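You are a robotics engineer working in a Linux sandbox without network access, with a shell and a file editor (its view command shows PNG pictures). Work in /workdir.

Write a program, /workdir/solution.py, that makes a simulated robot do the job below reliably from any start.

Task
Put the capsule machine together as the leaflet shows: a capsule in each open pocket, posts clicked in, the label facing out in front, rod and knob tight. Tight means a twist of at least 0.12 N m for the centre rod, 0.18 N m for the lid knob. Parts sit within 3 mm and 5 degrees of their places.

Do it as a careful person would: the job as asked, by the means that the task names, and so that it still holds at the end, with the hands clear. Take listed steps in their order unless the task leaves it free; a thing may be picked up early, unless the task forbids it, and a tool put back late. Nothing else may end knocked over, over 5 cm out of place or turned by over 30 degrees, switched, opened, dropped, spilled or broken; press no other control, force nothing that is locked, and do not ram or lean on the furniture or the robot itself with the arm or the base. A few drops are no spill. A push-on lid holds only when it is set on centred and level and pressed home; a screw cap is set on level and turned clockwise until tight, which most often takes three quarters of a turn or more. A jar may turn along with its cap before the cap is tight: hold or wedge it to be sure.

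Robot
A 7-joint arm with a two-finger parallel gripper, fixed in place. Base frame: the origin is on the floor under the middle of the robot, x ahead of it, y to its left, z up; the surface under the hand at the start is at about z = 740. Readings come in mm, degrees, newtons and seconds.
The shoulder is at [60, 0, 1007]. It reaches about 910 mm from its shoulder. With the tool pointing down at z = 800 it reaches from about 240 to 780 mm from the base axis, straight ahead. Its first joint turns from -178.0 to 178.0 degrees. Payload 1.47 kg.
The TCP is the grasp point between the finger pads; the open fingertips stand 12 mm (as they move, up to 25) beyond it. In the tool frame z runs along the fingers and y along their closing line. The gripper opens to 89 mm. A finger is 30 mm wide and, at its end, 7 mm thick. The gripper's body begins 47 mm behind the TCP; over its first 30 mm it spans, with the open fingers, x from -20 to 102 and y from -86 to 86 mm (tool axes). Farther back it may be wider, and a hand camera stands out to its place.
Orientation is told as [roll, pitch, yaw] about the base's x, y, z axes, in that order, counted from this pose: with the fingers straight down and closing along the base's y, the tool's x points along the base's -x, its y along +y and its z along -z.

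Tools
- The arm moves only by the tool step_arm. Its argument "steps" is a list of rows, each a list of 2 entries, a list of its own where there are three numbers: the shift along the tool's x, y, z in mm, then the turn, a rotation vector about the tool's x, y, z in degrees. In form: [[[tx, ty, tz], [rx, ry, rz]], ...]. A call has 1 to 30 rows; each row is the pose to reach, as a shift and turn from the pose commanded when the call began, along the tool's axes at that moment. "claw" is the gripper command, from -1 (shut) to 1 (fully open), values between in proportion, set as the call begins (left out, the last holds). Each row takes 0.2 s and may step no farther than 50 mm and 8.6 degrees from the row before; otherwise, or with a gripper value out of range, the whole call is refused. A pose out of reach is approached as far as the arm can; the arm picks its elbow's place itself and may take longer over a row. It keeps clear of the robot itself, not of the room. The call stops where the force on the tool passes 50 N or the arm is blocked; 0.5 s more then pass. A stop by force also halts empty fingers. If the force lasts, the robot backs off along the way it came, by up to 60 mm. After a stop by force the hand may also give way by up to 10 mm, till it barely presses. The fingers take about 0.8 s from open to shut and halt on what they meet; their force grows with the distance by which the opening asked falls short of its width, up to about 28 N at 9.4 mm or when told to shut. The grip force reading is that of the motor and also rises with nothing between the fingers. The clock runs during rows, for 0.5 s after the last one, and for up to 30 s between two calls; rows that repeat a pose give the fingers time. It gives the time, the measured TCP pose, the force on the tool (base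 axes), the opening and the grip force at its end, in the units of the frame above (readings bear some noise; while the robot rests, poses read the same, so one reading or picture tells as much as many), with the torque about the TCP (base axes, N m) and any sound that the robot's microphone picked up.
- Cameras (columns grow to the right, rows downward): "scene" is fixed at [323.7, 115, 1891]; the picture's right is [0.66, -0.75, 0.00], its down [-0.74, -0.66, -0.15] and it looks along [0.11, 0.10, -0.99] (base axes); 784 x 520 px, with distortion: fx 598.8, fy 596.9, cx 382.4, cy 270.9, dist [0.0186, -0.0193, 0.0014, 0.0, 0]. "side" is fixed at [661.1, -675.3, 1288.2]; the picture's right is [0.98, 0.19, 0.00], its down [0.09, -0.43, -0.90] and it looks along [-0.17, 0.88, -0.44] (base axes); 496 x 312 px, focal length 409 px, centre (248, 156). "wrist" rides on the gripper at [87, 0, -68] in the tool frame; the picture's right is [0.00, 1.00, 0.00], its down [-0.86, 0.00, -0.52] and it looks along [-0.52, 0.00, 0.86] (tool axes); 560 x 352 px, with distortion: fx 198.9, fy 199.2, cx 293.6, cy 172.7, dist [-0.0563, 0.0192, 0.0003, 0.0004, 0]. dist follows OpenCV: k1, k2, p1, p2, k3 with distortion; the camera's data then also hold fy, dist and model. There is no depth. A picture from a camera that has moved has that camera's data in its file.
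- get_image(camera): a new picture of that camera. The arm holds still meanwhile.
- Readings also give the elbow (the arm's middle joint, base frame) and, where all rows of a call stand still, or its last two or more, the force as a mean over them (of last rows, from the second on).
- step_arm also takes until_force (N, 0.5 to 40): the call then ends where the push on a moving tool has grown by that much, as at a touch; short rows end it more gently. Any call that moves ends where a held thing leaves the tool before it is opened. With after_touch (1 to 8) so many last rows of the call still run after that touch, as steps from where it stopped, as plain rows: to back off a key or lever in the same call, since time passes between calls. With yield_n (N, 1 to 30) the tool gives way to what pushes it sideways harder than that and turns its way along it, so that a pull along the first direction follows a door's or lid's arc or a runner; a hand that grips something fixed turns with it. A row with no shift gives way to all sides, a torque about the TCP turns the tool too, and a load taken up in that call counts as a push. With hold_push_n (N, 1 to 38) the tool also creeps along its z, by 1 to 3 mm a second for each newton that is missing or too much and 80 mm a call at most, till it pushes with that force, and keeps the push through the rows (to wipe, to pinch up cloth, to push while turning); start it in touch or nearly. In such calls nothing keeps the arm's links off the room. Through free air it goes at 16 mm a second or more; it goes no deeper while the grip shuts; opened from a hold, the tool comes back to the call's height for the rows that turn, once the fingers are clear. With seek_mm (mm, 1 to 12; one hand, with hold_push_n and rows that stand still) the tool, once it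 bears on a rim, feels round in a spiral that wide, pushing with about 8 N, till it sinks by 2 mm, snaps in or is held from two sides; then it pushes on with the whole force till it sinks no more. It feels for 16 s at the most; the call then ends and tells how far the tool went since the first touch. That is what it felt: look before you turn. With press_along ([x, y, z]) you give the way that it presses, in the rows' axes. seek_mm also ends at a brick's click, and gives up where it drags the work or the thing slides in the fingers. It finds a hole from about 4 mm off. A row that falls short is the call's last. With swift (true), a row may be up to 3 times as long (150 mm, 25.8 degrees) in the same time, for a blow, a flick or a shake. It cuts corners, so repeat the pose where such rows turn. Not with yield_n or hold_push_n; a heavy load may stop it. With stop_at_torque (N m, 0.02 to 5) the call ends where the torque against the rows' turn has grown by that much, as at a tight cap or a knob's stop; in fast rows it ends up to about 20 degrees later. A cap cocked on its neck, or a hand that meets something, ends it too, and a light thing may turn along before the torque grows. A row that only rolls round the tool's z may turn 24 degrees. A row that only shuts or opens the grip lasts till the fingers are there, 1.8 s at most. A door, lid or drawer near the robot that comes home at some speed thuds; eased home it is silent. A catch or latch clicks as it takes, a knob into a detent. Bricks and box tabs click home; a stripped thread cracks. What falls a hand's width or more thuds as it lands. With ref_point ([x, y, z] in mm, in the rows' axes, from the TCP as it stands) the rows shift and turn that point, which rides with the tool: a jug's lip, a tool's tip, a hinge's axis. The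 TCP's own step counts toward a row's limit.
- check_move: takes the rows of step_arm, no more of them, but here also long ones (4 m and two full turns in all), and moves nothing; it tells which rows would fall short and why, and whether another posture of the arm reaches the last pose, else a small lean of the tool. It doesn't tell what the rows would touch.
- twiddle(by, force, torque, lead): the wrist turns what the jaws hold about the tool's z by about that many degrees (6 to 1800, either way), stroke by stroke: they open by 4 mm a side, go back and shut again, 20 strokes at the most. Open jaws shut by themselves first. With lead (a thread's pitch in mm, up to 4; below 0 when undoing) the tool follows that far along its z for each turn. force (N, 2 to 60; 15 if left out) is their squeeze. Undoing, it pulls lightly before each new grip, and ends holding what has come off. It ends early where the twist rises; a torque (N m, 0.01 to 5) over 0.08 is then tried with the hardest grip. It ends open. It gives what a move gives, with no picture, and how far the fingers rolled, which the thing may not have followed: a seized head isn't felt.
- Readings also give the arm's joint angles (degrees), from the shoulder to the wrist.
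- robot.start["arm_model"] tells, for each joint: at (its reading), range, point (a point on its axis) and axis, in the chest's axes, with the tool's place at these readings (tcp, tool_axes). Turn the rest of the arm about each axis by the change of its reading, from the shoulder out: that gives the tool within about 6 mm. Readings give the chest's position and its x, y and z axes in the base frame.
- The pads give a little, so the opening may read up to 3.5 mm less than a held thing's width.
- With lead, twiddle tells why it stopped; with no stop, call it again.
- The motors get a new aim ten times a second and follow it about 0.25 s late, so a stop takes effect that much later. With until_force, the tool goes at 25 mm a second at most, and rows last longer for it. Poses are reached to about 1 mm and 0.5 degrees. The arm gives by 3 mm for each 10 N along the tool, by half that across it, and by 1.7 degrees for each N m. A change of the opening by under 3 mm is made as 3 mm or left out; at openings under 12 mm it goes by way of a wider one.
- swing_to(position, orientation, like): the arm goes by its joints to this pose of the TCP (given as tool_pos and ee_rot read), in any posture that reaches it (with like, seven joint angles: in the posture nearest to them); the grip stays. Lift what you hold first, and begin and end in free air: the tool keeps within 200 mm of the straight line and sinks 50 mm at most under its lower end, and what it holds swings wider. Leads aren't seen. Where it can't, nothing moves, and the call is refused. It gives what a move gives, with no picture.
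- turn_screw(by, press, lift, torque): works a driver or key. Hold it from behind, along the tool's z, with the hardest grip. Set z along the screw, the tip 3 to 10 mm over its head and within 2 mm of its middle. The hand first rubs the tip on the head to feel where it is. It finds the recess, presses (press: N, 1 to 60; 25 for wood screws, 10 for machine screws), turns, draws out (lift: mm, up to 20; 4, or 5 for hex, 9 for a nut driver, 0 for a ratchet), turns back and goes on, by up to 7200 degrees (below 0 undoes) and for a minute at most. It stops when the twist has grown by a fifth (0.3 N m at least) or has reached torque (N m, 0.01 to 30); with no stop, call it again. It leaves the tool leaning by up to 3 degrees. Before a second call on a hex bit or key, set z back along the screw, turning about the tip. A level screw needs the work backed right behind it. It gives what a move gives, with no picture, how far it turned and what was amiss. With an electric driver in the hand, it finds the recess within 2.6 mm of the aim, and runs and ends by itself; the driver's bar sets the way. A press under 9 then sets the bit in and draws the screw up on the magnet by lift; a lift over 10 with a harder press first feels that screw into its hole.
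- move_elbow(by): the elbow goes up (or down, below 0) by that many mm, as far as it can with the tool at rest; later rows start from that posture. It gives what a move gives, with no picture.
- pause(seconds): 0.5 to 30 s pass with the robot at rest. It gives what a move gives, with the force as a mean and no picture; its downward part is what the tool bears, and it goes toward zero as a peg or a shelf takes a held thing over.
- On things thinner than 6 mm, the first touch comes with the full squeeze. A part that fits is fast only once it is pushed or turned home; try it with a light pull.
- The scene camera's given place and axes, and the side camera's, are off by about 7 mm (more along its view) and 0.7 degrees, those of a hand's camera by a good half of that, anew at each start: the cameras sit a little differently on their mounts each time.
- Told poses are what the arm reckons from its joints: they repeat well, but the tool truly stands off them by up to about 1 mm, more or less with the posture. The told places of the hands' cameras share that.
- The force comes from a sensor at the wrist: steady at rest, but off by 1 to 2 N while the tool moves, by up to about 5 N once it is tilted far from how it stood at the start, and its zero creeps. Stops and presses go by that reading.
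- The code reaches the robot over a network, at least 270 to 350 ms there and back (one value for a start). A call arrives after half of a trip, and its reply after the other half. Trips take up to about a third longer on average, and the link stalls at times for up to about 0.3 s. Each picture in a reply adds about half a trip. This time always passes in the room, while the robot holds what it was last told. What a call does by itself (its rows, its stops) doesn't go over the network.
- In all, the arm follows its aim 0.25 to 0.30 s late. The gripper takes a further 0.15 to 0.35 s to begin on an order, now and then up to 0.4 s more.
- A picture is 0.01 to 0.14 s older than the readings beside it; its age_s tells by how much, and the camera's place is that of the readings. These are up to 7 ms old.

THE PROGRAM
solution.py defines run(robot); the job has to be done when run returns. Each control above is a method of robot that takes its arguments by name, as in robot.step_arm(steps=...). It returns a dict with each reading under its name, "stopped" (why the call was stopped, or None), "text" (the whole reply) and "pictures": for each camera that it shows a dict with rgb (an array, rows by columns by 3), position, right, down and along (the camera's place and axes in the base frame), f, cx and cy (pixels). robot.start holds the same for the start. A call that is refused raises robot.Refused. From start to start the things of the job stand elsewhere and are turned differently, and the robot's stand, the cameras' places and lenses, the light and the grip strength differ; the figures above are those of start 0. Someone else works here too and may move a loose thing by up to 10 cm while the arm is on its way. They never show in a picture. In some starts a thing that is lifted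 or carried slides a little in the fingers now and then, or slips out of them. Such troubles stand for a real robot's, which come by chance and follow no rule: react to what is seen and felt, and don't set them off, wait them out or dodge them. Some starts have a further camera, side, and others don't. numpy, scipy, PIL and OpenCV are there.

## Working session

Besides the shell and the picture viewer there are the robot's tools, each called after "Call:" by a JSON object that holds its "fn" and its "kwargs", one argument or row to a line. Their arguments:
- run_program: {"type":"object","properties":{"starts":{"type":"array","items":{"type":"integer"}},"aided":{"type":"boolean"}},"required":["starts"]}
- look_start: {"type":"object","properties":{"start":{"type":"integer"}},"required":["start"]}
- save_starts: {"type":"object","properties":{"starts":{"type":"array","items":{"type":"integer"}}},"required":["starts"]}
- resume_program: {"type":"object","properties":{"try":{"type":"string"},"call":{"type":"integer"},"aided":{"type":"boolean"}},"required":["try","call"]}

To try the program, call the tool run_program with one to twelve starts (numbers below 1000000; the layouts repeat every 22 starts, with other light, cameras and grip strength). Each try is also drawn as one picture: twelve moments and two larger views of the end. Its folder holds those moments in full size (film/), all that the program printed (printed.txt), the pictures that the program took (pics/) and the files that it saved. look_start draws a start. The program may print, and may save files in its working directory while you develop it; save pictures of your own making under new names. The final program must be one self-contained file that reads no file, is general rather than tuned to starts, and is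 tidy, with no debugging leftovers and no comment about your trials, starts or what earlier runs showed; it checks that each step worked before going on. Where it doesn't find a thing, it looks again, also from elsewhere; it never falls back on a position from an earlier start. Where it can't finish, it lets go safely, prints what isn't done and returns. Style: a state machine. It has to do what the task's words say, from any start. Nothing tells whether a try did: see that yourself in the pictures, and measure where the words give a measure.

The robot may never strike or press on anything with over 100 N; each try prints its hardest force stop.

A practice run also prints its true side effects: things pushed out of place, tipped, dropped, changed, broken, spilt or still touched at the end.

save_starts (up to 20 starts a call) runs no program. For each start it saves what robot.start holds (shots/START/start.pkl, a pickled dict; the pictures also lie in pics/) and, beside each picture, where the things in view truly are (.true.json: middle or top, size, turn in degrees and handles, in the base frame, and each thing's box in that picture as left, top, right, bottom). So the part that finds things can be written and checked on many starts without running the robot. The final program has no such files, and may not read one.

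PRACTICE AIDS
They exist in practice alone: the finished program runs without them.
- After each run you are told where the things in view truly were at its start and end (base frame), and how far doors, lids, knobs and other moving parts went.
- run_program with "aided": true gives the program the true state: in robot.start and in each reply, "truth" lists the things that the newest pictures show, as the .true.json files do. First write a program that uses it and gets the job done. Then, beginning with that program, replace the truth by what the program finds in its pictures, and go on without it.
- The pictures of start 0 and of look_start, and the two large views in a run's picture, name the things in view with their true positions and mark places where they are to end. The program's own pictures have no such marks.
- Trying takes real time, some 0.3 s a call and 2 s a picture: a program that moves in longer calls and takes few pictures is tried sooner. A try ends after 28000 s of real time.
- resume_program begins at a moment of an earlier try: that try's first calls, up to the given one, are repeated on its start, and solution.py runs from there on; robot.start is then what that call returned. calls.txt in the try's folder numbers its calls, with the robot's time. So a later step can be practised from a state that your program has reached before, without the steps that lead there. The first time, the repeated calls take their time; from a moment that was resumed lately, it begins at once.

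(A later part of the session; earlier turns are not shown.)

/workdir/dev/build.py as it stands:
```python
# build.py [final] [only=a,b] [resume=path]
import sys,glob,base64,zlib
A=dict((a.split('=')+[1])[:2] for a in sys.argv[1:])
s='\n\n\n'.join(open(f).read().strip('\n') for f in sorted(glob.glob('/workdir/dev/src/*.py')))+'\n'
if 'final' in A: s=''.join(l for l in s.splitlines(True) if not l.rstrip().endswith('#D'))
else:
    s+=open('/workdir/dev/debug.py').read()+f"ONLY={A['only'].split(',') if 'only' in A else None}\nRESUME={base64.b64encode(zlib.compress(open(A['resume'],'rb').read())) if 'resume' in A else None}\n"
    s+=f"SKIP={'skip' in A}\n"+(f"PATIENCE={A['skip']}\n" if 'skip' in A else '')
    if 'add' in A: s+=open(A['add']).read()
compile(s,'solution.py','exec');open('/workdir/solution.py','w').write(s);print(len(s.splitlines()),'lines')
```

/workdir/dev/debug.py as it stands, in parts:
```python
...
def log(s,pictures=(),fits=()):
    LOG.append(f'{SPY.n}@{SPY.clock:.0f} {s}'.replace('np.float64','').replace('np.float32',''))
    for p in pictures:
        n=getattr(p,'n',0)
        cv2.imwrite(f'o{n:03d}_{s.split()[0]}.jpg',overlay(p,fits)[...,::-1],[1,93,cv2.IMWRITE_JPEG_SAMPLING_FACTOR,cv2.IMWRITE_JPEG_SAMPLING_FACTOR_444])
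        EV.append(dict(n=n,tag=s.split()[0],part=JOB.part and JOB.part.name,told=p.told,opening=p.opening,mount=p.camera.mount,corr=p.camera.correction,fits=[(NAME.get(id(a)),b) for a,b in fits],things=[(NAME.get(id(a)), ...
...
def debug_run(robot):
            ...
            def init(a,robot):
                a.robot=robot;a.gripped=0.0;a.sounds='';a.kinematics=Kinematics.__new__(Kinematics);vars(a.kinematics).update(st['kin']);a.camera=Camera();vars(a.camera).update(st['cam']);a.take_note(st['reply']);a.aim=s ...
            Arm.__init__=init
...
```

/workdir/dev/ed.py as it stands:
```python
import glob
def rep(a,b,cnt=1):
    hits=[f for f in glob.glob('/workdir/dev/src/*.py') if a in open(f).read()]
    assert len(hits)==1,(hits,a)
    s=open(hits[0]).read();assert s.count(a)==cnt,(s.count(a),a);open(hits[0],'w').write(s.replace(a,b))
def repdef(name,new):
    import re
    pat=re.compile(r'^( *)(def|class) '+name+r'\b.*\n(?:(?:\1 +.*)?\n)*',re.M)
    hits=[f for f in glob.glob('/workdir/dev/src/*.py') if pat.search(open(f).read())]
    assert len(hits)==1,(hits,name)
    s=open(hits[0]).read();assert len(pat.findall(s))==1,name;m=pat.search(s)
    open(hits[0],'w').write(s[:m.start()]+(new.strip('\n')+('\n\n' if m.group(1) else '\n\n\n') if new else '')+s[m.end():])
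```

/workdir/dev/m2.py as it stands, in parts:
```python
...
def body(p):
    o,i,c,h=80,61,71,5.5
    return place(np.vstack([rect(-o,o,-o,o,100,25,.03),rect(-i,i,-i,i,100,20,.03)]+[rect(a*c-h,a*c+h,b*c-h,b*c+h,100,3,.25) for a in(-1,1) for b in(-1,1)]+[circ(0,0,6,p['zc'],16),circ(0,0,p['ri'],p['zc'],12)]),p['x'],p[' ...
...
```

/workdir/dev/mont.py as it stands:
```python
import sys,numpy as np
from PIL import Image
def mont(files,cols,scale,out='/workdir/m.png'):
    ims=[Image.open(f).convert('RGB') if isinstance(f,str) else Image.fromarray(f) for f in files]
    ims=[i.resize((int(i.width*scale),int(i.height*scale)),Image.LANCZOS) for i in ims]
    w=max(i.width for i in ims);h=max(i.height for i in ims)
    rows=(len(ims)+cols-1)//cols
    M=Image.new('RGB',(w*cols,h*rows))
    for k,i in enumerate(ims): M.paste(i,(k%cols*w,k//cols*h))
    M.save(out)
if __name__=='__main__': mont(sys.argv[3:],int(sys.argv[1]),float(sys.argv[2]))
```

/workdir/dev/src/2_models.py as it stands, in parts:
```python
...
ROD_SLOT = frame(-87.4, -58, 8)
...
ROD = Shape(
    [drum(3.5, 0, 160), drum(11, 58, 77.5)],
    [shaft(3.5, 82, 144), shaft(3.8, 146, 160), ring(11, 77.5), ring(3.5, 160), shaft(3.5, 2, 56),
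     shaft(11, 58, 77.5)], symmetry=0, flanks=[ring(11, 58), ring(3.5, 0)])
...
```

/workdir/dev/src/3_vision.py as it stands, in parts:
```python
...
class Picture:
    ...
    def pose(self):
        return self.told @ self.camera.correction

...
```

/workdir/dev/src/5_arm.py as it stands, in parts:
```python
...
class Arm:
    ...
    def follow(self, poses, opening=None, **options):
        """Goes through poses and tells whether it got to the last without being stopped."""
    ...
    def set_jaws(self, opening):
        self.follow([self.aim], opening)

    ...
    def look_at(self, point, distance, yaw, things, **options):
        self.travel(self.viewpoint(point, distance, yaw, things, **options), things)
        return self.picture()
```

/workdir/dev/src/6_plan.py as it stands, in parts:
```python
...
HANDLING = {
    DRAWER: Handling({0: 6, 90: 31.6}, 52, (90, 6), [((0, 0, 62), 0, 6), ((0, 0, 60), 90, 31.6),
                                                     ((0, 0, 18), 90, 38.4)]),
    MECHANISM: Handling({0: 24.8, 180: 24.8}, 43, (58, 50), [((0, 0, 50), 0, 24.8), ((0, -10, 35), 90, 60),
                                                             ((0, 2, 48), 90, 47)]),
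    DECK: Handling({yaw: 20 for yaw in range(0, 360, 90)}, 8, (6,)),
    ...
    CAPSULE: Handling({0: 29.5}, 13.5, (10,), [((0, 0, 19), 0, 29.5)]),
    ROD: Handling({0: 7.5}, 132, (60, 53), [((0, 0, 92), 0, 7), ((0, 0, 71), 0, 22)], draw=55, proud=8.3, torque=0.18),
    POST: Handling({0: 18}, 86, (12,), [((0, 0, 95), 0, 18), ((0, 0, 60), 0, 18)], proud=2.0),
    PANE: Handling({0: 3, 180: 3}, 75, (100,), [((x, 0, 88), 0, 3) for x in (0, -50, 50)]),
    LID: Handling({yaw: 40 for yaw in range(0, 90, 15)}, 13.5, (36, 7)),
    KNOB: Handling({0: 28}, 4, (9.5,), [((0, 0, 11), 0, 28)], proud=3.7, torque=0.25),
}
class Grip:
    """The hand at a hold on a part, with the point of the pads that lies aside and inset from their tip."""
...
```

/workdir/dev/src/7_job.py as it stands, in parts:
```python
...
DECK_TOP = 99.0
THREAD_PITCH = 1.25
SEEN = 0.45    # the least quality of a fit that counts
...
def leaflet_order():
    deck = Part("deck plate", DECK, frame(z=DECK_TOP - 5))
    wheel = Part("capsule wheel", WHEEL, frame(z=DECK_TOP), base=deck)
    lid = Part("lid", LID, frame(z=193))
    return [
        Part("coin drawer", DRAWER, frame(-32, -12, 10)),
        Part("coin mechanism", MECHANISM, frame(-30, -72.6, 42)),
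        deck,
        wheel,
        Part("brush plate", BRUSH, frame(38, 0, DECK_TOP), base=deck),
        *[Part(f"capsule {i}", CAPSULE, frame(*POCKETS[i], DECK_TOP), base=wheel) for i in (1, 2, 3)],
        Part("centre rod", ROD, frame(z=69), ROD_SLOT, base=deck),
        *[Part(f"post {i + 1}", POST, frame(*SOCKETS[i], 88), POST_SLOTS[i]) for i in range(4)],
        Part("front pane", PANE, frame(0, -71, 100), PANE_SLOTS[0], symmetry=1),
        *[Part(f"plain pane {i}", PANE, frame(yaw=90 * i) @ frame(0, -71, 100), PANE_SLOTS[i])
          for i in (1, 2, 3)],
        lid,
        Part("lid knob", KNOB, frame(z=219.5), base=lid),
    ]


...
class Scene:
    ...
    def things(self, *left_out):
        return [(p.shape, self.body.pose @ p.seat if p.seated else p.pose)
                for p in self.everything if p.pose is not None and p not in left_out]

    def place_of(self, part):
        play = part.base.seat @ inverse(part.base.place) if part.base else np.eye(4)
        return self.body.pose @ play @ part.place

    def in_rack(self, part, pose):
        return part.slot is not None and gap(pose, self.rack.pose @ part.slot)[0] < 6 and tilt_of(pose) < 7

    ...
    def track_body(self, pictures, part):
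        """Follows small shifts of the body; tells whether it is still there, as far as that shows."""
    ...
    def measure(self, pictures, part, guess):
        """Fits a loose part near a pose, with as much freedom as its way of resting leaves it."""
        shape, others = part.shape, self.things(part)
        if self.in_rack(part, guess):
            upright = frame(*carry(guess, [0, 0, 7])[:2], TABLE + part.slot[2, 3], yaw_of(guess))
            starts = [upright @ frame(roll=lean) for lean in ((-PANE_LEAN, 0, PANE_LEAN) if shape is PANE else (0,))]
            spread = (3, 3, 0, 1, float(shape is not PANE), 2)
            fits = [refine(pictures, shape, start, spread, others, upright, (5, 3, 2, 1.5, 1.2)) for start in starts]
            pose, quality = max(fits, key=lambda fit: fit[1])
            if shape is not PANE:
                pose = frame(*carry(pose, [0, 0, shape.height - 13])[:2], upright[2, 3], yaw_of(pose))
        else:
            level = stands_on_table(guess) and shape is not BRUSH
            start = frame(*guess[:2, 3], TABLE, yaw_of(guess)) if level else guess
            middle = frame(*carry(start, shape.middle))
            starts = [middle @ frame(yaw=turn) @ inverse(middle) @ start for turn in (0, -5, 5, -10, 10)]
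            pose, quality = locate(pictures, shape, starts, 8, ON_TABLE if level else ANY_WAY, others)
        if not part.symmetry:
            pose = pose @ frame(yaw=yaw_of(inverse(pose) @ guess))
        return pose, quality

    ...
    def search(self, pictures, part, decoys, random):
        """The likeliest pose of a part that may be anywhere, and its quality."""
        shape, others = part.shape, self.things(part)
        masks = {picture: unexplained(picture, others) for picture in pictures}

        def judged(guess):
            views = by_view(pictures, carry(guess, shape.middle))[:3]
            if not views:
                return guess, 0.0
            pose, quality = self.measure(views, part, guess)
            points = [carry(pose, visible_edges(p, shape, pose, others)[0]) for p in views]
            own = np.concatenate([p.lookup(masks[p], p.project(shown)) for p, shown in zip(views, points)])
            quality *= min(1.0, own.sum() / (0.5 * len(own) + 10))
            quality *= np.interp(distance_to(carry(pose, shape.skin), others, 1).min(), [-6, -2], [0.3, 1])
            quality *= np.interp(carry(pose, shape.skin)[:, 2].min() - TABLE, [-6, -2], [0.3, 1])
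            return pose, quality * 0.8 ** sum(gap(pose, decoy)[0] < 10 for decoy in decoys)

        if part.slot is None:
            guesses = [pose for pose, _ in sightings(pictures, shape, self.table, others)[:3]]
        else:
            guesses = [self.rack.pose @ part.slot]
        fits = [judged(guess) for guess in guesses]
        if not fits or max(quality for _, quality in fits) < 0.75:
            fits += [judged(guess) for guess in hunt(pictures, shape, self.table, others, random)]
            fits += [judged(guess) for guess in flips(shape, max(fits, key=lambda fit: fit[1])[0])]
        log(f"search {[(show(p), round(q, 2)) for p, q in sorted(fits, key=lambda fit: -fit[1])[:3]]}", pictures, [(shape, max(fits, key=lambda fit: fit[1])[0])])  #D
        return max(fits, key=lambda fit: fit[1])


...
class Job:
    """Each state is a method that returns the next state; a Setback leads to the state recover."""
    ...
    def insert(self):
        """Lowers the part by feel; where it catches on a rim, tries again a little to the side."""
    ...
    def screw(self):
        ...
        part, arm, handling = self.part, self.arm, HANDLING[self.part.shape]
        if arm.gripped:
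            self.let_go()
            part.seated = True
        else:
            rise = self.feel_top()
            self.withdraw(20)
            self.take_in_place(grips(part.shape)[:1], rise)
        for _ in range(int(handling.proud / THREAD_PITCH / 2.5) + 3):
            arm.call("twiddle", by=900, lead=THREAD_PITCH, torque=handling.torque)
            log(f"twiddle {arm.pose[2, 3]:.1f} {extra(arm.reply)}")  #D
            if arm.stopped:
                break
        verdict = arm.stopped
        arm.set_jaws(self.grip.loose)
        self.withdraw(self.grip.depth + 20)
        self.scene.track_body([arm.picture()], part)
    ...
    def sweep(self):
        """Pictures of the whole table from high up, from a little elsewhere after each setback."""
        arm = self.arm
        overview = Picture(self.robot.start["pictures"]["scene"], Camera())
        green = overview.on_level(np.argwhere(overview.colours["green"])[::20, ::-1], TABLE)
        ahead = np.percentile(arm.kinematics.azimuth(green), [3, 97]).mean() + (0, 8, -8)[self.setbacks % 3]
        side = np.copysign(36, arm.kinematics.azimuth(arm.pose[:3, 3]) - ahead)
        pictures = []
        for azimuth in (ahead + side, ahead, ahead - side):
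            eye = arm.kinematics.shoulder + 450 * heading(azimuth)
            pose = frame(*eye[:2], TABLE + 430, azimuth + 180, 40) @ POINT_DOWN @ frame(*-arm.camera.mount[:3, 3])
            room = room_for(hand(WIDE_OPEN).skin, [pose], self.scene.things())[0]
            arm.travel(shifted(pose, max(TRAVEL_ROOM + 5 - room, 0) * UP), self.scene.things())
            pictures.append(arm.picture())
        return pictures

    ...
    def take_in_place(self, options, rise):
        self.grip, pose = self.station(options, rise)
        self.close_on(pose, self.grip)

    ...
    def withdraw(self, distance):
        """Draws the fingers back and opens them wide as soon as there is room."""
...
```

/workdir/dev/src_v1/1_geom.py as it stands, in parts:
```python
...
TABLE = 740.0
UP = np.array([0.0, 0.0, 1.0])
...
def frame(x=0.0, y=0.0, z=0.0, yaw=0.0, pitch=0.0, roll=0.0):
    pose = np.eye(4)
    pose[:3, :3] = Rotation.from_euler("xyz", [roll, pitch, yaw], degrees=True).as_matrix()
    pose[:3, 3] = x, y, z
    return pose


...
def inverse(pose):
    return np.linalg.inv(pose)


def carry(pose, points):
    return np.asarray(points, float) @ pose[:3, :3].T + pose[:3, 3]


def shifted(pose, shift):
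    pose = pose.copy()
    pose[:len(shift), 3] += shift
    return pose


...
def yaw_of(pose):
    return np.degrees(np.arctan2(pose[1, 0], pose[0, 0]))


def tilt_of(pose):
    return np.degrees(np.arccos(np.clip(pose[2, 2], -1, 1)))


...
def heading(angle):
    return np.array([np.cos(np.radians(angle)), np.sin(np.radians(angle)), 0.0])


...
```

```bash
cd /workdir; cut -c1-190 runs/011_start2/log.txt | sed 's/\.0 / /g; s/-0 /0 /g' | grep -v stock
```

```text
6@8 label 0 [0.   0.35]
14@25 calibrated 0.96 [2.1 -0.9 -7.3 / -0.3 0.4 0.0] body [577 209.5 740 / 0 0 20.4] leaflet True
14@25 === coin drawer
14@25 plan score 24 grip [0 0 76.7 / 0 0 0.0] pinch [ 0. 13.]
16@36 close q 0.95 change [0.7 0.1 0 / 0 0 -0.2] at [444.8 100.9 740 / 0 0 -157.7]
20@44 grip w 5.9 F [0.0, -0.2, 0.3] miss [ 0.1  0.1 -0.3]
25@50 inhand q 0.72 [-0.2 0.2 -0.1 / 0 0.3 0.0] slid q 0.77 [0.6 0 -1.2 / 0 -0.1 0.0] w 5.9
25@50 body q 0.90 [0 -0.2 0 / 0 0 0.0]
28@61 sunk [-0.3 0 0.2 / 0 0.2 0.2] F [-0.2, 0.0, 0.9] M [-0.02, 0.03, 0.0]
32@66 body q 0.76 [-0.2 -0.1 0 / 0 0 0.1]
32@66 placed q 0.70 [-0.8 0 0 / 0 0 0.7]
32@66 === deck plate
32@66 plan score 23.6 grip [0 0 33 / 0 0 180.0] pinch [ 0. 15.]
36@72 close q 0.99 change [0.2 -0.5 0 / 0 0 -0.2] at [500.1 404.1 740 / 0 0 -38.9]
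40@79 grip w 20 F [-0.4, -0.1, 0.5] miss [-0.7 -0.   0.2]
42@82   ! step_arm stopped in row 4: the held thing left the tool; the commanded pose is now the measured one
42@82 SETBACK
deck plate: it slipped out of the fingers
57@106 search [('[502.3 405 740 / 0 0 -41.8]', (1.0)), ('[-24.4 623.1 740 / 0 0 134.8]', (0.49))]
57@106 plan score 23.6 grip [0 0 33 / 0 0 180.0] pinch [ 0. 15.]
59@110 close q 1.00 change [-0.1 -0.2 0 / 0 0 -0.1] at [502 404.9 740 / 0 0 -41.9]
63@118 grip w 20 F [0.1, 0.1, 0.4] miss [-0.4 -0.2 -0.1]
68@125 inhand q 0.98 [-0.7 0.2 -0.1 / 0 -0.3 -0.2] slid q 0.99 [-0.7 0.2 -0.1 / -0.1 -0.3 -0.2] w 20.0
68@125 body q 0.85 [0 0.1 0 / 0 0 -0.1]
70@130 sunk [0.3 -0.4 0.4 / -0.1 0.3 0.1] F [-0.2, 0.0, 1.0] M [0.0, 0.11, 0.03]
74@135 body q 0.91 [-0.1 0.3 0 / 0 0 -0.0]
74@135 placed q 0.94 [0.2 -0.7 0 / 0 0 0.2]
74@135 === centre rod
74@135 plan score 24 grip [0 0 156.8 / 0 0 0.0] pinch [ 0. 11.]
78@141 close q 0.84 change [0 1.2 0 / 0 0 -0.0] at [268.2 341.3 748 / 0 0 -121.3]
82@149 grip w 7.6 F [-0.2, -0.4, 0.4] miss [-0.  -0.1  0.2]
87@156 inhand q 0.86 [-1.2 0.1 -0.3 / 0 0.1 -0.0] slid q 0.86 [-2 0.1 0.2 / 0 0.4 -0.0] w 7.6
87@156 body q 0.76 [0.5 -0.4 0 / 0 0 0.1]
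89@164 sunk [0.4 -1.4 8.6 / -0.1 -0.1 -0.1] F [0.0, 2.0, -1.6] M [0.03, -0.02, 0.01]
90@223 twiddle 972.8 mean force: [-0.17, 0.08, -0.59] | fingers rolled: 900 | strokes: 7
91@284 twiddle 969.9 mean force: [-0.3, 0.12, 0.2] | fingers rolled: 900 | strokes: 7
92@320   ! twiddle mean force: [0.05, 0.26, 0.29] | fingers rolled: 369 | strokes: 5 | stopped: it turns too hard, or the strokes slip, at about 0.12 N m
92@320 twiddle 969.1 mean force: [0.05, 0.26, 0.29] | fingers rolled: 369 | strokes: 5 | stopped: it turns too hard, or the strokes slip, at about 0.12 N m
96@325 body q 0.82 [0.7 0.2 0 / 0 0 -0.1]
99@334 top 2.3 F [-0.1, 0.2, 1.0]
106@411 SETBACK
centre rod: it does not screw down
121@437 body q 0.83 [-0.4 0.1 0 / 0 0 -0.0]
121@437 search [('[803.3 133.3 745.7 / -61.8 -7.8 120.4]', (0.51)), ('[801 135.7 755.6 / 9 63.6 -134.9]', (0.48)), ('[695.8 61.8 815.3 / 117.2 -7 118.9]', (0.47))]
121@437 plan score 23.9 grip [0 0 156.8 / 0 0 0.0] pinch [ 0. 11.]
125@454 close q 0.36 change [-5.1 -4.4 -2.1 / -1.3 0.3 -0.0] at [809.1 129.2 745.8 / -59.7 -26.1 109.1]
125@454 SETBACK
centre rod: it is not where it was seen
137@474 body q 0.83 [-0.1 0 0 / 0 0 0.0]
137@474 search [('[709.1 33.7 755.3 / -90.9 -51.9 -43.5]', (0.64)), ('[709 33.7 755.4 / -90.9 -51.9 -43.6]', (0.64)), ('[821.8 149 753.6 / -88.9 51.9 136.5]', (0.63))]
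137@474 SETBACK
centre rod: there is no way to grip it
149@503 body q 0.84 [0.2 0 0 / 0 0 0.0]
149@503 search [('[681.9 42.4 805.9 / 109.4 -4 124.8]', (0.47)), ('[800.1 133.8 759.1 / 68.5 3.9 -55.4]', (0.45)), ('[801.1 154.4 800.7 / -168.3 -67.5 -139.5]', (0.44))]
149@503 plan score -3.4 grip [20.4 0 95.8 / 180 75 180.0] pinch [-9. 19.]
153@521 close q 0.19 change [-3.8 13.1 -2.8 / 4.3 0.1 0.0] at [687.7 29.8 806.6 / 147.8 -65.8 75.3]
153@521 SETBACK
centre rod: it is not where it was seen
Not done: centre rod, post 1, coin mechanism, capsule wheel, brush plate, capsule 1, capsule 2, capsule 3, post 2, post 3, post 4, front pane, plain pane 1, plain pane 2, plain pane 3, lid, 
END calls 154 clock 525 cpu 51
```

```bash
cd /workdir/dev; python3 - <<'EOF'
from ed import *
rep("THREAD_PITCH = 1.25","THREAD_PITCH = 1.0")
rep("frame(z=69), ROD_SLOT","frame(z=71), ROD_SLOT")
rep("132, (60, 53),","132, (58, 51),");rep("proud=8.3","proud=6.3");rep("13.5, (36, 7))","13.5, (38, 7))");rep("4, (9.5,),","4, (11.5,),")
rep('''        if self.in_rack(part, guess):
            upright = frame(*carry(guess, [0, 0, 7])[:2], TABLE + part.slot[2, 3], yaw_of(guess))
''','''        if part.slot is not None and tilt_of(guess) < 7:
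            level = TABLE + part.slot[2, 3] if self.in_rack(part, guess) else guess[2, 3]
            upright = frame(*carry(guess, [0, 0, 7])[:2], level, yaw_of(guess))
''')
rep('''        fits = [judged(guess) for guess in guesses]
        if not fits or max(''','''        fits = [judged(guess) for guess in (*guesses, shifted(self.place_of(part), HANDLING[shape].proud * UP))]
        if max(''')
rep("for _ in range(int(handling.proud / THREAD_PITCH / 2.5) + 3):","for _ in range(int(handling.proud / THREAD_PITCH / 2.5) + 2):")
EOF
cat > lg.sh <<'EOF'
#!/bin/bash
sed -e 's/; the commanded pose is now the measured one//; s/mean force: [^|]*| *//; s/stopped in row [0-9]*: //; s/\.0\([] ,]\)/\1/g; s/-0\([] ,]\)/0\1/g; s/\([^0-9]\)0\./\1./g' /workdir/runs/$1/log.txt | cut -c1-${2:-170}
EOF
cd ..; python3 dev/build.py "only=drawer,deck,rod,post 1" skip=1 resume=runs/011_start2/cp074.pkl
```

```text
1886 lines
```

Call:
{"fn": "resume_program", "kwargs": {
  "try": "011_start2",
  "call": 74
}}

```text
start 2: the program ran to its end; ended at 570 s after 152 calls; force stops 0; side effects: none; picture: runs/012_start2/film.png
truly, at the start (base frame, mm): machine body middle [577.0, 207.0, 790.0], turned 20.0 degrees; coin drawer middle [444.0, 101.0, 777.0], turned 22.0 degrees; coin mechanism middle [710.0, -182.0, 769.0], turned -154.0 degrees; deck plate middle [500.0, 404.0, 754.0], turned -39.0 degrees; capsule wheel middle [329.0, 242.0, 755.0], turned -46.0 degrees; brush plate middle [732.0, 277.0, 755.0], turned 60.0 degrees; toy capsule middle [678.0, -13.0, 756.0], turned -53.0 degrees; toy capsule middle [797.0, -121.0, 756.0], turned 58.0 degrees; toy capsule middle [626.0, -70.0, 756.0], turned -41.0 degrees; plain pane middle [251.0, 528.0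, 797.0], turned 58.0 degrees; plain pane middle [283.0, 508.0, 797.0], turned 58.0 degrees; plain pane middle [316.0, 488.0, 797.0], turned 58.0 degrees; front pane middle [348.0, 468.0, 797.0], turned 58.0 degrees; machine lid middle [829.0, 31.0, 753.0], turned 136.0 degrees; corner post middle [191.0, 423.0, 806.0], turned -32.0 degrees; corner post middle [238.0, 394.0, 806.0], turned -32.0 degrees
truly, at the end (base frame, mm): machine body middle [577.0, 207.0, 790.0], turned 20.0 degrees; coin drawer middle [551.0, 187.0, 788.0], turned 21.0 degrees; coin mechanism middle [710.0, -182.0, 769.0], turned -154.0 degrees; deck plate middle [576.0, 210.0, 848.0], turned 20.0 degrees; capsule wheel middle [329.0, 242.0, 755.0], turned -46.0 degrees; brush plate middle [732.0, 277.0, 755.0], turned 60.0 degrees; toy capsule middle [678.0, -13.0, 756.0], turned -53.0 degrees; toy capsule middle [797.0, -121.0, 756.0], turned 58.0 degrees; toy capsule middle [626.0, -70.0, 756.0], turned -41.0 degrees; plain pane middle [251.0, 528.0, 797.0], turned 58.0 degrees; plain pane middle [283.0, 508.0, 797.0], turned 58.0 degrees; plain pane middle [316.0, 488.0, 797.0], turned 58.0 degrees; front pane middle [348.0, 468.0, 797.0], turned 58.0 degrees; machine lid middle [829.0, 31.0, 753.0], turned 136.0 degrees; corner post middle [191.0, 423.0, 806.0], turned -32.0 degrees; corner post middle [238.0, 394.0, 806.0], turned -32.0 degrees
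centre rod: it is not tight yet
centre rod: it is not tight yet
Not done: centre rod, post 1, coin mechanism, capsule wheel, brush plate, capsule 1, capsule 2, capsule 3, pos
END calls 226 clock 570 cpu 4
```

```bash
cd /workdir; ls runs | tail -1; bash dev/lg.sh $(ls runs | tail -1) | grep -v -e stock -e 'plan sc' -e '! twid'
```

```text
012_start2
75@0 === centre rod
79@142 close q .84 change [.1 1.2 0 / 0 0 0] at [268.1 341.1 748 / 0 0 -121.3]
83@150 grip w 7.6 F [0, .1, .5] miss [-.3 -.1 -.1]
88@156 inhand q .82 [-1 .1 -.3 / 0 .2 0] slid q .84 [-3.3 0 3.4 / -.1 .3 0] w 7.6
88@156 body q .77 [.6 -.5 0 / 0 0 .1]
90@164 sunk [1.2 -1.5 6.2 / -.1 -.2 .1] F [-3.1, .7, -.6] M [-.05, -.03, -.01]
91@224 twiddle 970.9 fingers rolled: 900 | strokes: 7
92@285 twiddle 966.6 fingers rolled: 900 | strokes: 7
93@322 twiddle 964.9 fingers rolled: 379 | strokes: 5 | stopped: it turns too hard, or the strokes slip, at about .10 N m
97@327 body q .77 [-.1 .4 0 / 0 0 -.1]
102@338 top -.1 F [-.3, 0, 1.2]
113@364   ! step_arm the torque grew by the amount asked
113@364 turned 87.4 the torque grew by the amount asked
116@368 torque .049 idle -.021 F [-.3, .6, .4] M [-.04, -.02, .03] w 21.6
117@370   ! step_arm the torque grew by the amount asked
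117@370 turned 87.1 the torque grew by the amount asked
120@373 torque -.025 idle -.021 F [-.1, .8, 1] M [.01, -.03, -.03] w 21.6
121@375   ! step_arm the torque grew by the amount asked
121@375 turned 86.7 the torque grew by the amount asked
124@379 torque -.038 idle -.021 F [0, .7, .7] M [.02, -.02, -.06] w 21.6
125@380   ! step_arm the torque grew by the amount asked
125@380 turned 86 the torque grew by the amount asked
128@384 torque .035 idle -.021 F [-.2, .3, .8] M [.04, 0, .03] w 21.6
129@386   ! step_arm the torque grew by the amount asked
129@386 turned 85.7 the torque grew by the amount asked
132@389 torque .068 idle -.021 F [0, .4, .4] M [-.01, -.01, .05] w 21.6
133@391   ! step_arm the torque grew by the amount asked
133@391 turned 85.6 the torque grew by the amount asked
136@395 torque .006 idle -.021 F [.2, .1, .4] M [0, .01, .01] w 21.6
137@396   ! step_arm the torque grew by the amount asked
137@396 turned 85.4 the torque grew by the amount asked
140@400 torque .004 idle -.021 F [0, .6, .4] M [-.02, -.02, .02] w 21.6
141@401   ! step_arm the torque grew by the amount asked
141@401 turned 85 the torque grew by the amount asked
144@405 torque .015 idle -.021 F [-.3, .3, .2] M [-.03, -.03, .02] w 21.6
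147@411 SETBACK
centre rod: it is not tight yet
159@430 body q .80 [.3 -.1 0 / 0 0 0]
159@430 placed q .88 [-.8 .9 .3 / 0 0 0]
162@439 top .1 F [-.6, .3, 1.3]
170@480 twiddle 967.7 fingers rolled: 189 | strokes: 4 | stopped: it turns too hard, or the strokes slip, at about .14 N m
174@485 body q .77 [-.4 -.2 0 / 0 0 0]
179@496 top 0 F [-.5, .6, .9]
191@520   ! step_arm the torque grew by the amount asked
191@520 turned 91.6 the torque grew by the amount asked
194@524 torque -.016 idle .032 F [-.4, .8, .3] M [-.05, -.05, 0] w 21.2
195@526   ! step_arm the torque grew by the amount asked
195@526 turned 91 the torque grew by the amount asked
198@530 torque -.136 idle .032 F [.3, .9, .6] M [-.03, -.03, -.12] w 21.2
199@531   ! step_arm the torque grew by the amount asked
199@531 turned 90.3 the torque grew by the amount asked
202@535 torque -.106 idle .032 F [0, .7, .5] M [-.02, -.05, -.06] w 21.2
203@536   ! step_arm the torque grew by the amount asked
203@536 turned 89.9 the torque grew by the amount asked
206@540 torque -.118 idle .032 F [0, .7, .6] M [0, -.06, -.09] w 21.2
207@542   ! step_arm the torque grew by the amount asked
207@542 turned 89.2 the torque grew by the amount asked
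210@546 torque -.089 idle .032 F [-.2, 1, .4] M [-.05, -.07, -.04] w 21.2
211@547   ! step_arm the torque grew by the amount asked
211@547 turned 88.6 the torque grew by the amount asked
214@551 torque -.065 idle .032 F [.1, .9, .5] M [-.03, -.02, -.04] w 21.2
215@553   ! step_arm the torque grew by the amount asked
215@553 turned 88.2 the torque grew by the amount asked
218@557 torque -.106 idle .032 F [.1, 1.2, .7] M [-.01, -.04, -.07] w 21.2
219@558   ! step_arm the torque grew by the amount asked
219@558 turned 87.7 the torque grew by the amount asked
222@562 torque -.055 idle .032 F [0, .8, .7] M [.01, -.05, -.02] w 21.2
225@567 SETBACK
centre rod: it is not tight yet
Not done: centre rod, post 1, coin mechanism, capsule wheel, brush plate, capsule 1, capsule 2, capsule 3, post 2, post 3, post 4, front pane, plain pane 1, plain pane 2,
END calls 226 clock 570 cpu 4
```

```bash
cd /workdir; sed -n '1,2p;103,106p' runs/012_start2/calls.txt | cut -c1-150; grep -E '^10[2-6] ' runs/012_start2/trace.txt | cut -c1-170
sed -i "s/a.take_note(st\['reply'\]);a.aim=st\['aim'\]/a.take_note(robot.pause(seconds=0.5));a.aim=st['aim'] if gap(st['aim'],a.pose)[0]<2 else a.pose/" dev/debug.py
cat > dev/x1.py <<'EOF'
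def exp(self):
    arm=self.arm;self.part=[p for p in self.scene.parts if p.shape is ROD][0];self.part.seated=True
    collar = [Grip(ROD, frame(z=72, pitch=tilt), 22, -np.sign(tilt) * 9, 6) for tilt in (-40, -50, 55)]
    self.take_in_place(collar, 0)
    axis = frame(*carry(arm.pose, self.grip.pinch[:3, 3]))
    def tq(): return arm.reply["moment"][2] + np.cross((arm.pose[:3, 3] - axis[:3,3]) / 1000, arm.reply["ft_force"])[2]
    def series(steps):
        o=[]
        for d in steps:
            arm.follow([axis @ frame(yaw=-d*k/3) @ inverse(axis) @ arm.aim for k in (1,2,3)]);o.append(f'{yaw_of(arm.pose):.1f}:{tq():.2f}')
        log(' '.join(o)+f' w {arm.opening} F {arm.reply["ft_force"]}')
    arm.set_jaws(30);series([0,0,0,.3,.3,.3,.3,1,1,1]);arm.set_jaws(0);series([0,0,0])
    for k in range(3): series([.3]*10)
    series([0]*5)
    for k in range(2): series([1]*10)
    for k in range(2): series([3]*8)
    arm.set_jaws(30);self.withdraw(40);self.scene.track_body([arm.look_at(carry(self.scene.body.pose,[0,0,100]),260,200,self.scene.things())],self.part)
    return self.next_part
_np=Job.next_part
Job.next_part=lambda s: exp(s) if s.part is None else _np(s)
EOF
python3 dev/build.py "only=drawer,deck,rod,post 1" skip=1 resume=runs/011_start2/cp074.pkl add=dev/x1.py
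```

```text
1 3.7 s swing_to
2 4.1 s get_image
103 339.6 s step_arm
104 341.4 s step_arm
105 343.3 s step_arm
106 347.4 s swing_to
102 step_arm {'steps': (24, [[-0.0, 0.0, 28.0], [0.0, 0.0, -0.0]]), 'until_force': 3.5} -> t 338.0 [577.2, 209.5, 995.3] [0.0, -0.1, 110.5] F [-0.3, 0.0, 1.2] M [-0.03, 0
103 step_arm {'steps': (3, [[-0.035, 0.0, -40.0], [-0.0, 0.0, 0.0]])} -> t 339.6 [577.0, 209.7, 1036.0] [-0.1, -0.1, 110.5] F [0.0, 0.0, 0.2] M [-0.02, -0.02, -0.01] w 0.
104 step_arm {'steps': (1, [[-0.0, 0.0, -0.0], [0.0, 0.0, 0.0]]), 'claw': 1.0} -> t 341.4 [577.0, 209.7, 1035.8] [-0.1, -0.1, 110.5] F [0.0, 0.2, 0.1] M [-0.04, -0.02, 0.
105 step_arm {'steps': (1, [[-0.0, 0.0, -0.0], [-0.0, 0.0, 0.0]]), 'claw': -0.18918918918918914} -> t 343.3 [577.0, 209.7, 1035.8] [-0.1, 0.0, 110.5] F [0.0, 0.3, 0.4] M 
106 swing_to {} -> t 347.4 [573.3, 250.9, 1019.7] [0.1, -39.8, -84.7] F [0.1, 0.3, 0.5] M [0.0, 0.01, -0.01] w 36.4 q [39.5, 38.6, 1.4, 58.8, -33.7, 105.5, -57.0] 
1906 lines
```

Call:
{"fn": "resume_program", "kwargs": {
  "try": "012_start2",
  "call": 104
}}

```text
start 2: the program ran to its end; ended at 233 s after 18 calls; force stops 0; side effects: none; picture: runs/013_start2/film.png
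truly, at the start (base frame, mm): machine body middle [577.0, 207.0, 790.0], turned 20.0 degrees; coin drawer middle [444.0, 101.0, 777.0], turned 22.0 degrees; coin mechanism middle [710.0, -182.0, 769.0], turned -154.0 degrees; deck plate middle [500.0, 404.0, 754.0], turned -39.0 degrees; capsule wheel middle [329.0, 242.0, 755.0], turned -46.0 degrees; brush plate middle [732.0, 277.0, 755.0], turned 60.0 degrees; toy capsule middle [678.0, -13.0, 756.0], turned -53.0 degrees; toy capsule middle [797.0, -121.0, 756.0], turned 58.0 degrees; toy capsule middle [626.0, -70.0, 756.0], turned -41.0 degrees; plain pane middle [251.0, 528.0, 797.0], turned 58.0 degrees; plain pane middle [283.0, 508.0, 797.0], turned 58.0 degrees; plain pane middle [316.0, 488.0, 797.0], turned 58.0 degrees; front pane middle [348.0, 468.0, 797.0], turned 58.0 degrees; machine lid middle [829.0, 31.0, 753.0], turned 136.0 degrees; corner post middle [191.0, 423.0, 806.0], turned -32.0 degrees; corner post middle [238.0, 394.0, 806.0], turned -32.0 degrees
truly, at the end (base frame, mm): machine body middle [577.0, 207.0, 790.0], turned 20.0 degrees; coin mechanism middle [710.0, -182.0, 769.0], turned -154.0 degrees; deck plate middle [577.0, 209.0, 848.0], turned 20.0 degrees; capsule wheel middle [329.0, 242.0, 755.0], turned -46.0 degrees; brush plate middle [732.0, 277.0, 755.0], turned 60.0 degrees; toy capsule middle [678.0, -13.0, 756.0], turned -53.0 degrees; toy capsule middle [797.0, -121.0, 756.0], turned 58.0 degrees; toy capsule middle [626.0, -70.0, 756.0], turned -41.0 degrees; plain pane middle [251.0, 528.0, 797.0], turned 58.0 degrees; plain pane middle [283.0, 508.0, 797.0], turned 58.0 degrees; plain pane middle [316.0, 488.0, 797.0], turned 58.0 degrees; front pane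 middle [348.0, 468.0, 797.0], turned 58.0 degrees; machine lid middle [829.0, 31.0, 753.0], turned 136.0 degrees; corner post middle [191.0, 423.0, 806.0], turned -32.0 degrees; corner post middle [238.0, 394.0, 806.0], turned -32.0 degrees; corner post middle [163.0, 377.0, 806.0], turned -32.0 degrees
centre rod: the fingers shut to 0.0 mm instead of 22 mm
centre rod: there is no way to grip it
Not done: coin mechanism, capsule wheel, brush plate, capsule 1, capsule 2, capsule 3, centre rod, post 1, pos
END calls 92 clock 232 cpu 7
```

```bash
cd /workdir; ls runs | tail -1; bash dev/lg.sh $(ls runs | tail -1) | grep -v -e stock -e 'plan sc' -e '! twid'
```

```text
013_start2
82@211 SETBACK
centre rod: the fingers shut to 0 mm instead of 22 mm
91@224 search [('[645 774.5 756.6 / -113.9 -80.1 63.3]', (.55)), ('[647.2 776.6 753.8 / -103.2 -80.5 55.1]', (.51)), ('[555.7 876.6 749.3 / 89 6.6 43.7]', (.51))]
91@224 SETBACK
centre rod: there is no way to grip it
Not done: coin mechanism, capsule wheel, brush plate, capsule 1, capsule 2, capsule 3, centre rod, post 1, post 2, post 3, post 4, front pane, plain pane 1, plain pane 2,
END calls 92 clock 232 cpu 7
```

```bash
cd /workdir; ls runs/013_start2 runs/013_start2/pics | tr '\n' ' '; cd dev; python3 -c "
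from mont import mont
import glob,numpy as np
from PIL import Image
f=sorted(glob.glob('../runs/013_start2/pics/*wrist.png'))[-3:]
mont([np.array(Image.open(x).convert('RGB')) for x in f],2,1.2)"
```

```text
runs/013_start2: calls.txt ev.pkl film film.png log.txt o087_search.jpg o089_search.jpg o091_search.jpg pics printed.txt solution.py trace.txt  runs/013_start2/pics: 133_scene.json 133_scene.png 147_wrist.json 147_wrist.png 149_wrist.json 149_wrist.png 151_wrist.json 151_wrist.png 
```

View /workdir/m.png

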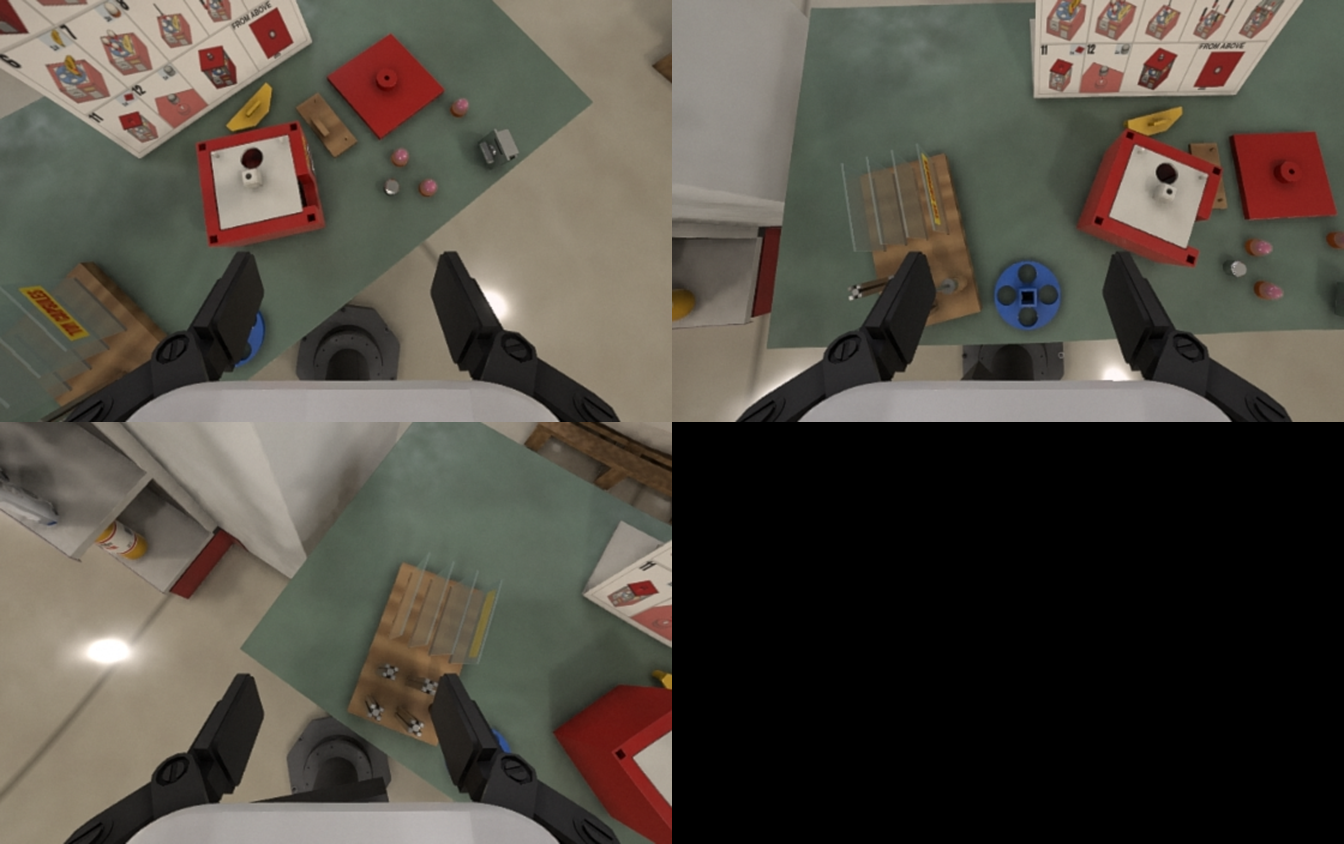

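```bash
cd /workdir; paste <(sed -n '72,104p' runs/012_start2/calls.txt) <(sed -n '72,104p' runs/013_start2/calls.txt) | sed -n '8,24p'; ls runs/012_start2/pics | tr '\n' ' ' | cut -c1-300
```

```text
79 142.1 s get_image	79 142.1 s get_image
80 144.2 s step_arm	80 144.2 s step_arm
81 145.4 s step_arm	81 145.4 s step_arm
82 148.3 s step_arm	82 148.3 s step_arm
83 149.9 s step_arm	83 149.9 s step_arm
84 151.9 s step_arm	84 151.8 s step_arm
85 153.4 s step_arm	85 153.3 s step_arm
86 155.3 s swing_to	86 155.8 s swing_to
87 156.5 s step_arm	87 156.8 s step_arm
88 156.8 s get_image	88 157.1 s get_image
89 158.3 s step_arm	89 159.4 s step_arm
90 164.4 s step_arm	90 166.2 s step_arm
91 224.1 s twiddle	91 168.6 s twiddle
92 285.0 s twiddle	92 170.9 s twiddle
93 322.2 s twiddle	93 173.2 s twiddle
94 323.2 s step_arm	94 174.6 s step_arm
95 325.1 s step_arm	95 176.4 s step_arm
094_wrist.json 094_wrist.png 095_scene.json 095_scene.png 097_wrist.json 097_wrist.png 099_wrist.json 099_wrist.png 110_wrist.json 110_wrist.png 123_wrist.json 123_wrist.png 179_wrist.json 179_wrist.png 181_wrist.json 181_wrist.png 184_wrist.json 184_wrist.png 186_wrist.json 186_wrist.png 188_wrist.
```

```bash
cd /workdir; python3 - <<'EOF'
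s=open('dev/x1.py').read()
s=s[:s.index('_np=')]+'Job.tighten=exp\n'
open('dev/x1.py','w').write(s)
import sys;sys.path.insert(0,'dev')
from ed import *
rep("eye = arm.kinematics.shoulder + 450 * heading(azimuth)","eye = arm.kinematics.shoulder + 410 * heading(azimuth)")
rep("TABLE + 430, azimuth + 180, 40)","TABLE + 430, azimuth + 180, 38)")
EOF
python3 dev/build.py "only=deck,wheel,rod,post 1" skip=1 add=dev/x1.py
```

```text
1905 lines
```

Call:
{"fn": "run_program", "kwargs": {
  "starts": [0],
  "aided": true
}}

```text
start 0: the program ran to its end; ended at 556 s after 209 calls; force stops 0; side effects: none; picture: runs/014_start0/film.png
truly, at the start (base frame, mm): machine body middle [489.0, 265.0, 790.0], turned -46.0 degrees; coin drawer middle [418.0, 113.0, 777.0], turned -134.0 degrees; coin mechanism middle [554.0, 130.0, 769.0], turned 107.0 degrees; deck plate middle [431.0, 445.0, 754.0], turned 127.0 degrees; capsule wheel middle [272.0, 309.0, 755.0], turned 154.0 degrees; brush plate middle [670.0, 223.0, 761.0], turned 80.0 degrees; toy capsule middle [510.0, 22.0, 756.0], turned -26.0 degrees; toy capsule middle [765.0, -35.0, 756.0], turned -6.0 degrees; toy capsule middle [615.0, -36.0, 756.0], turned -30.0 degrees; plain pane middle [273.0, 640.0, 797.0], turned 40.0 degrees; plain pane middle [297.0, 611.0, 797.0], turned 40.0 degrees; plain pane middle [322.0, 581.0, 797.0], turned 40.0 degrees; front pane middle [346.0, 552.0, 797.0], turned 40.0 degrees; machine lid middle [862.0, 98.0, 753.0], turned -176.0 degrees; corner post middle [184.0, 559.0, 806.0], turned -50.0 degrees; corner post middle [219.0, 517.0, 806.0], turned -50.0 degrees
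truly, at the end (base frame, mm): machine body middle [489.0, 265.0, 790.0], turned -46.0 degrees; coin drawer middle [418.0, 113.0, 777.0], turned -134.0 degrees; coin mechanism middle [554.0, 130.0, 769.0], turned 107.0 degrees; deck plate middle [491.0, 268.0, 848.0], turned -46.0 degrees; capsule wheel middle [492.0, 268.0, 854.0], turned 135.0 degrees; brush plate middle [670.0, 223.0, 761.0], turned 80.0 degrees; toy capsule middle [510.0, 22.0, 756.0], turned -26.0 degrees; toy capsule middle [765.0, -35.0, 756.0], turned -6.0 degrees; toy capsule middle [615.0, -36.0, 756.0], turned -30.0 degrees; plain pane middle [273.0, 640.0, 797.0], turned 40.0 degrees; plain pane middle [297.0, 610.0, 797.0], turned 40.0 degrees; plain pane middle [322.0, 581.0, 797.0], turned 40.0 degrees; front pane middle [346.0, 552.0, 797.0], turned 40.0 degrees; machine lid middle [862.0, 98.0, 753.0], turned -176.0 degrees; corner post middle [184.0, 559.0, 806.0], turned -50.0 degrees; corner post middle [219.0, 517.0, 806.0], turned -50.0 degrees
END calls 209 clock 556 cpu 11
```

```bash
cd /workdir; ls runs | tail -1; bash dev/lg.sh $(ls runs | tail -1) | grep -v -e stock -e 'plan sc' -e '! twid' | sed -n '/centre rod/,$p'
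```

```text
014_start0
50@97 === centre rod
54@104 close q .90 change [.3 -2.4 0 / 0 0 0] at [230.7 457.1 748 / 0 0 -110.1]
58@112 grip w 7.6 F [.3, -.2, .3] miss [-.1  .2  .2]
63@118 inhand q .78 [-1 .3 -.4 / 0 .3 0] slid q .81 [-2.2 .3 .1 / 0 1.2 0] w 7.6
63@118 body q .70 [.1 .4 0 / 0 0 -.1]
65@126 sunk [0 -.4 6.7 / -.1 -.1 .1] F [.2, -.7, -.1] M [-.03, .04, -.01]
66@186 twiddle 970.7 fingers rolled: 900 | strokes: 7
67@246 twiddle 967 fingers rolled: 900 | strokes: 7
68@306 twiddle 965.2 fingers rolled: 569 | strokes: 8
69@333 twiddle 965.6 fingers rolled: 123 | strokes: 4 | stopped: it turns too hard, or the strokes slip, at about .17 N m
73@339 body q .80 [.1 0 0 / 0 0 0]
76@347 top -.1 F [-.5, .1, 1.3]
94@378 88.6:.05 88.6:.04 88.6:.06 88.1:.05 88.1:.07 87.6:.07 87.6:.06 86.4:-.01 85.4:-.01 84.5:.01 w 30.4 F [.2, .1, .8]
98@384 84.6:.01 84.6:.01 84.6:-.00 w 21.6 F [-1.4, .2, .8]
108@399 84.3:.11 84.0:.12 83.7:.12 83.4:.13 83.2:.15 82.9:.17 82.6:.17 82.3:.14 82.0:.16 81.7:.13 w 21.6 F [.2, -.1, .8]
118@413 81.5:.15 81.2:.18 81.0:.18 80.8:.17 80.3:.19 80.1:.20 79.9:.18 79.6:.18 79.4:.19 79.0:.21 w 21.6 F [-.7, -.1, .6]
128@428 78.7:.18 78.3:.15 78.1:.19 77.9:.20 77.7:.20 77.2:.22 77.2:.20 76.5:.20 76.2:.22 76.0:.25 w 21.6 F [1.7, -1.9, .7]
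133@435 76.0:.24 76.0:.25 76.0:.23 76.0:.20 76.0:.21 w 21.6 F [1.9, -1.6, .7]
143@450 74.9:.28 74.2:.27 72.9:.26 72.0:.25 71.1:.23 69.9:.24 69.2:.21 67.8:.24 67.4:.33 66.2:.28 w 21.6 F [.5, -.5, .7]
153@464 64.9:.25 63.7:.25 63.1:.20 62.1:.26 61.0:.25 59.7:.25 58.7:.20 58.1:.23 56.7:.19 55.9:.21 w 22 F [-.5, 0, .7]
161@476 52.6:.23 49.5:.15 46.7:.19 44.1:.29 41.1:.32 38.1:.40 35.2:.26 32.0:.26 w 22 F [-.3, .8, .9]
169@488 28.9:.22 25.9:.19 22.5:.10 19.6:.14 16.7:.22 13.7:.26 11.1:.33 8.1:.38 w 21.6 F [-.6, 2.5, .9]
175@497 body q .84 [-.1 -.4 0 / 0 0 0]
175@497 === post 1
181@507 close q .97 change [1.6 -1.6 0 / 0 0 .3] at [177.6 481.4 750 / 0 0 -139.8]
185@515 grip w 18.1 F [.1, .5, .5] miss [-.1  .1 -.1]
190@522 inhand q .95 [-.4 .1 -.2 / 0 .1 0] slid q .95 [-.1 .1 -.4 / 0 .3 0] w 18.1
190@522 body q .91 [-.2 .3 0 / 0 0 0]
192@528 sunk [-.6 .2 1.1 / 0 .1 -.2] F [-.2, .5, 1.6] M [-.08, .01, .01]
196@534 body q .80 [0 .2 0 / 0 0 0]
196@534 placed q .88 [0 .4 2 / 0 0 -.2]
199@542 top 1.2 F [.1, .6, 1.2]
200@543 press F [-.1, .1, 3.6] 965.5 
201@544 press F [-.5, .1, 5.6] 965.5 
202@545 press F [-.8, 0, 8.2] 965.5 
203@547 press F [-.8, -.5, 11.6] 965.6 
204@548 press F [-1, -.4, 14.3] 965.6 
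205@549   ! step_arm heard: snap
205@549 press F [-4.5, -3.3, 17.5] 964.4 heard: snap
207@552 top -.1 F [.1, .4, .8]
END calls 209 clock 556 cpu 11
```

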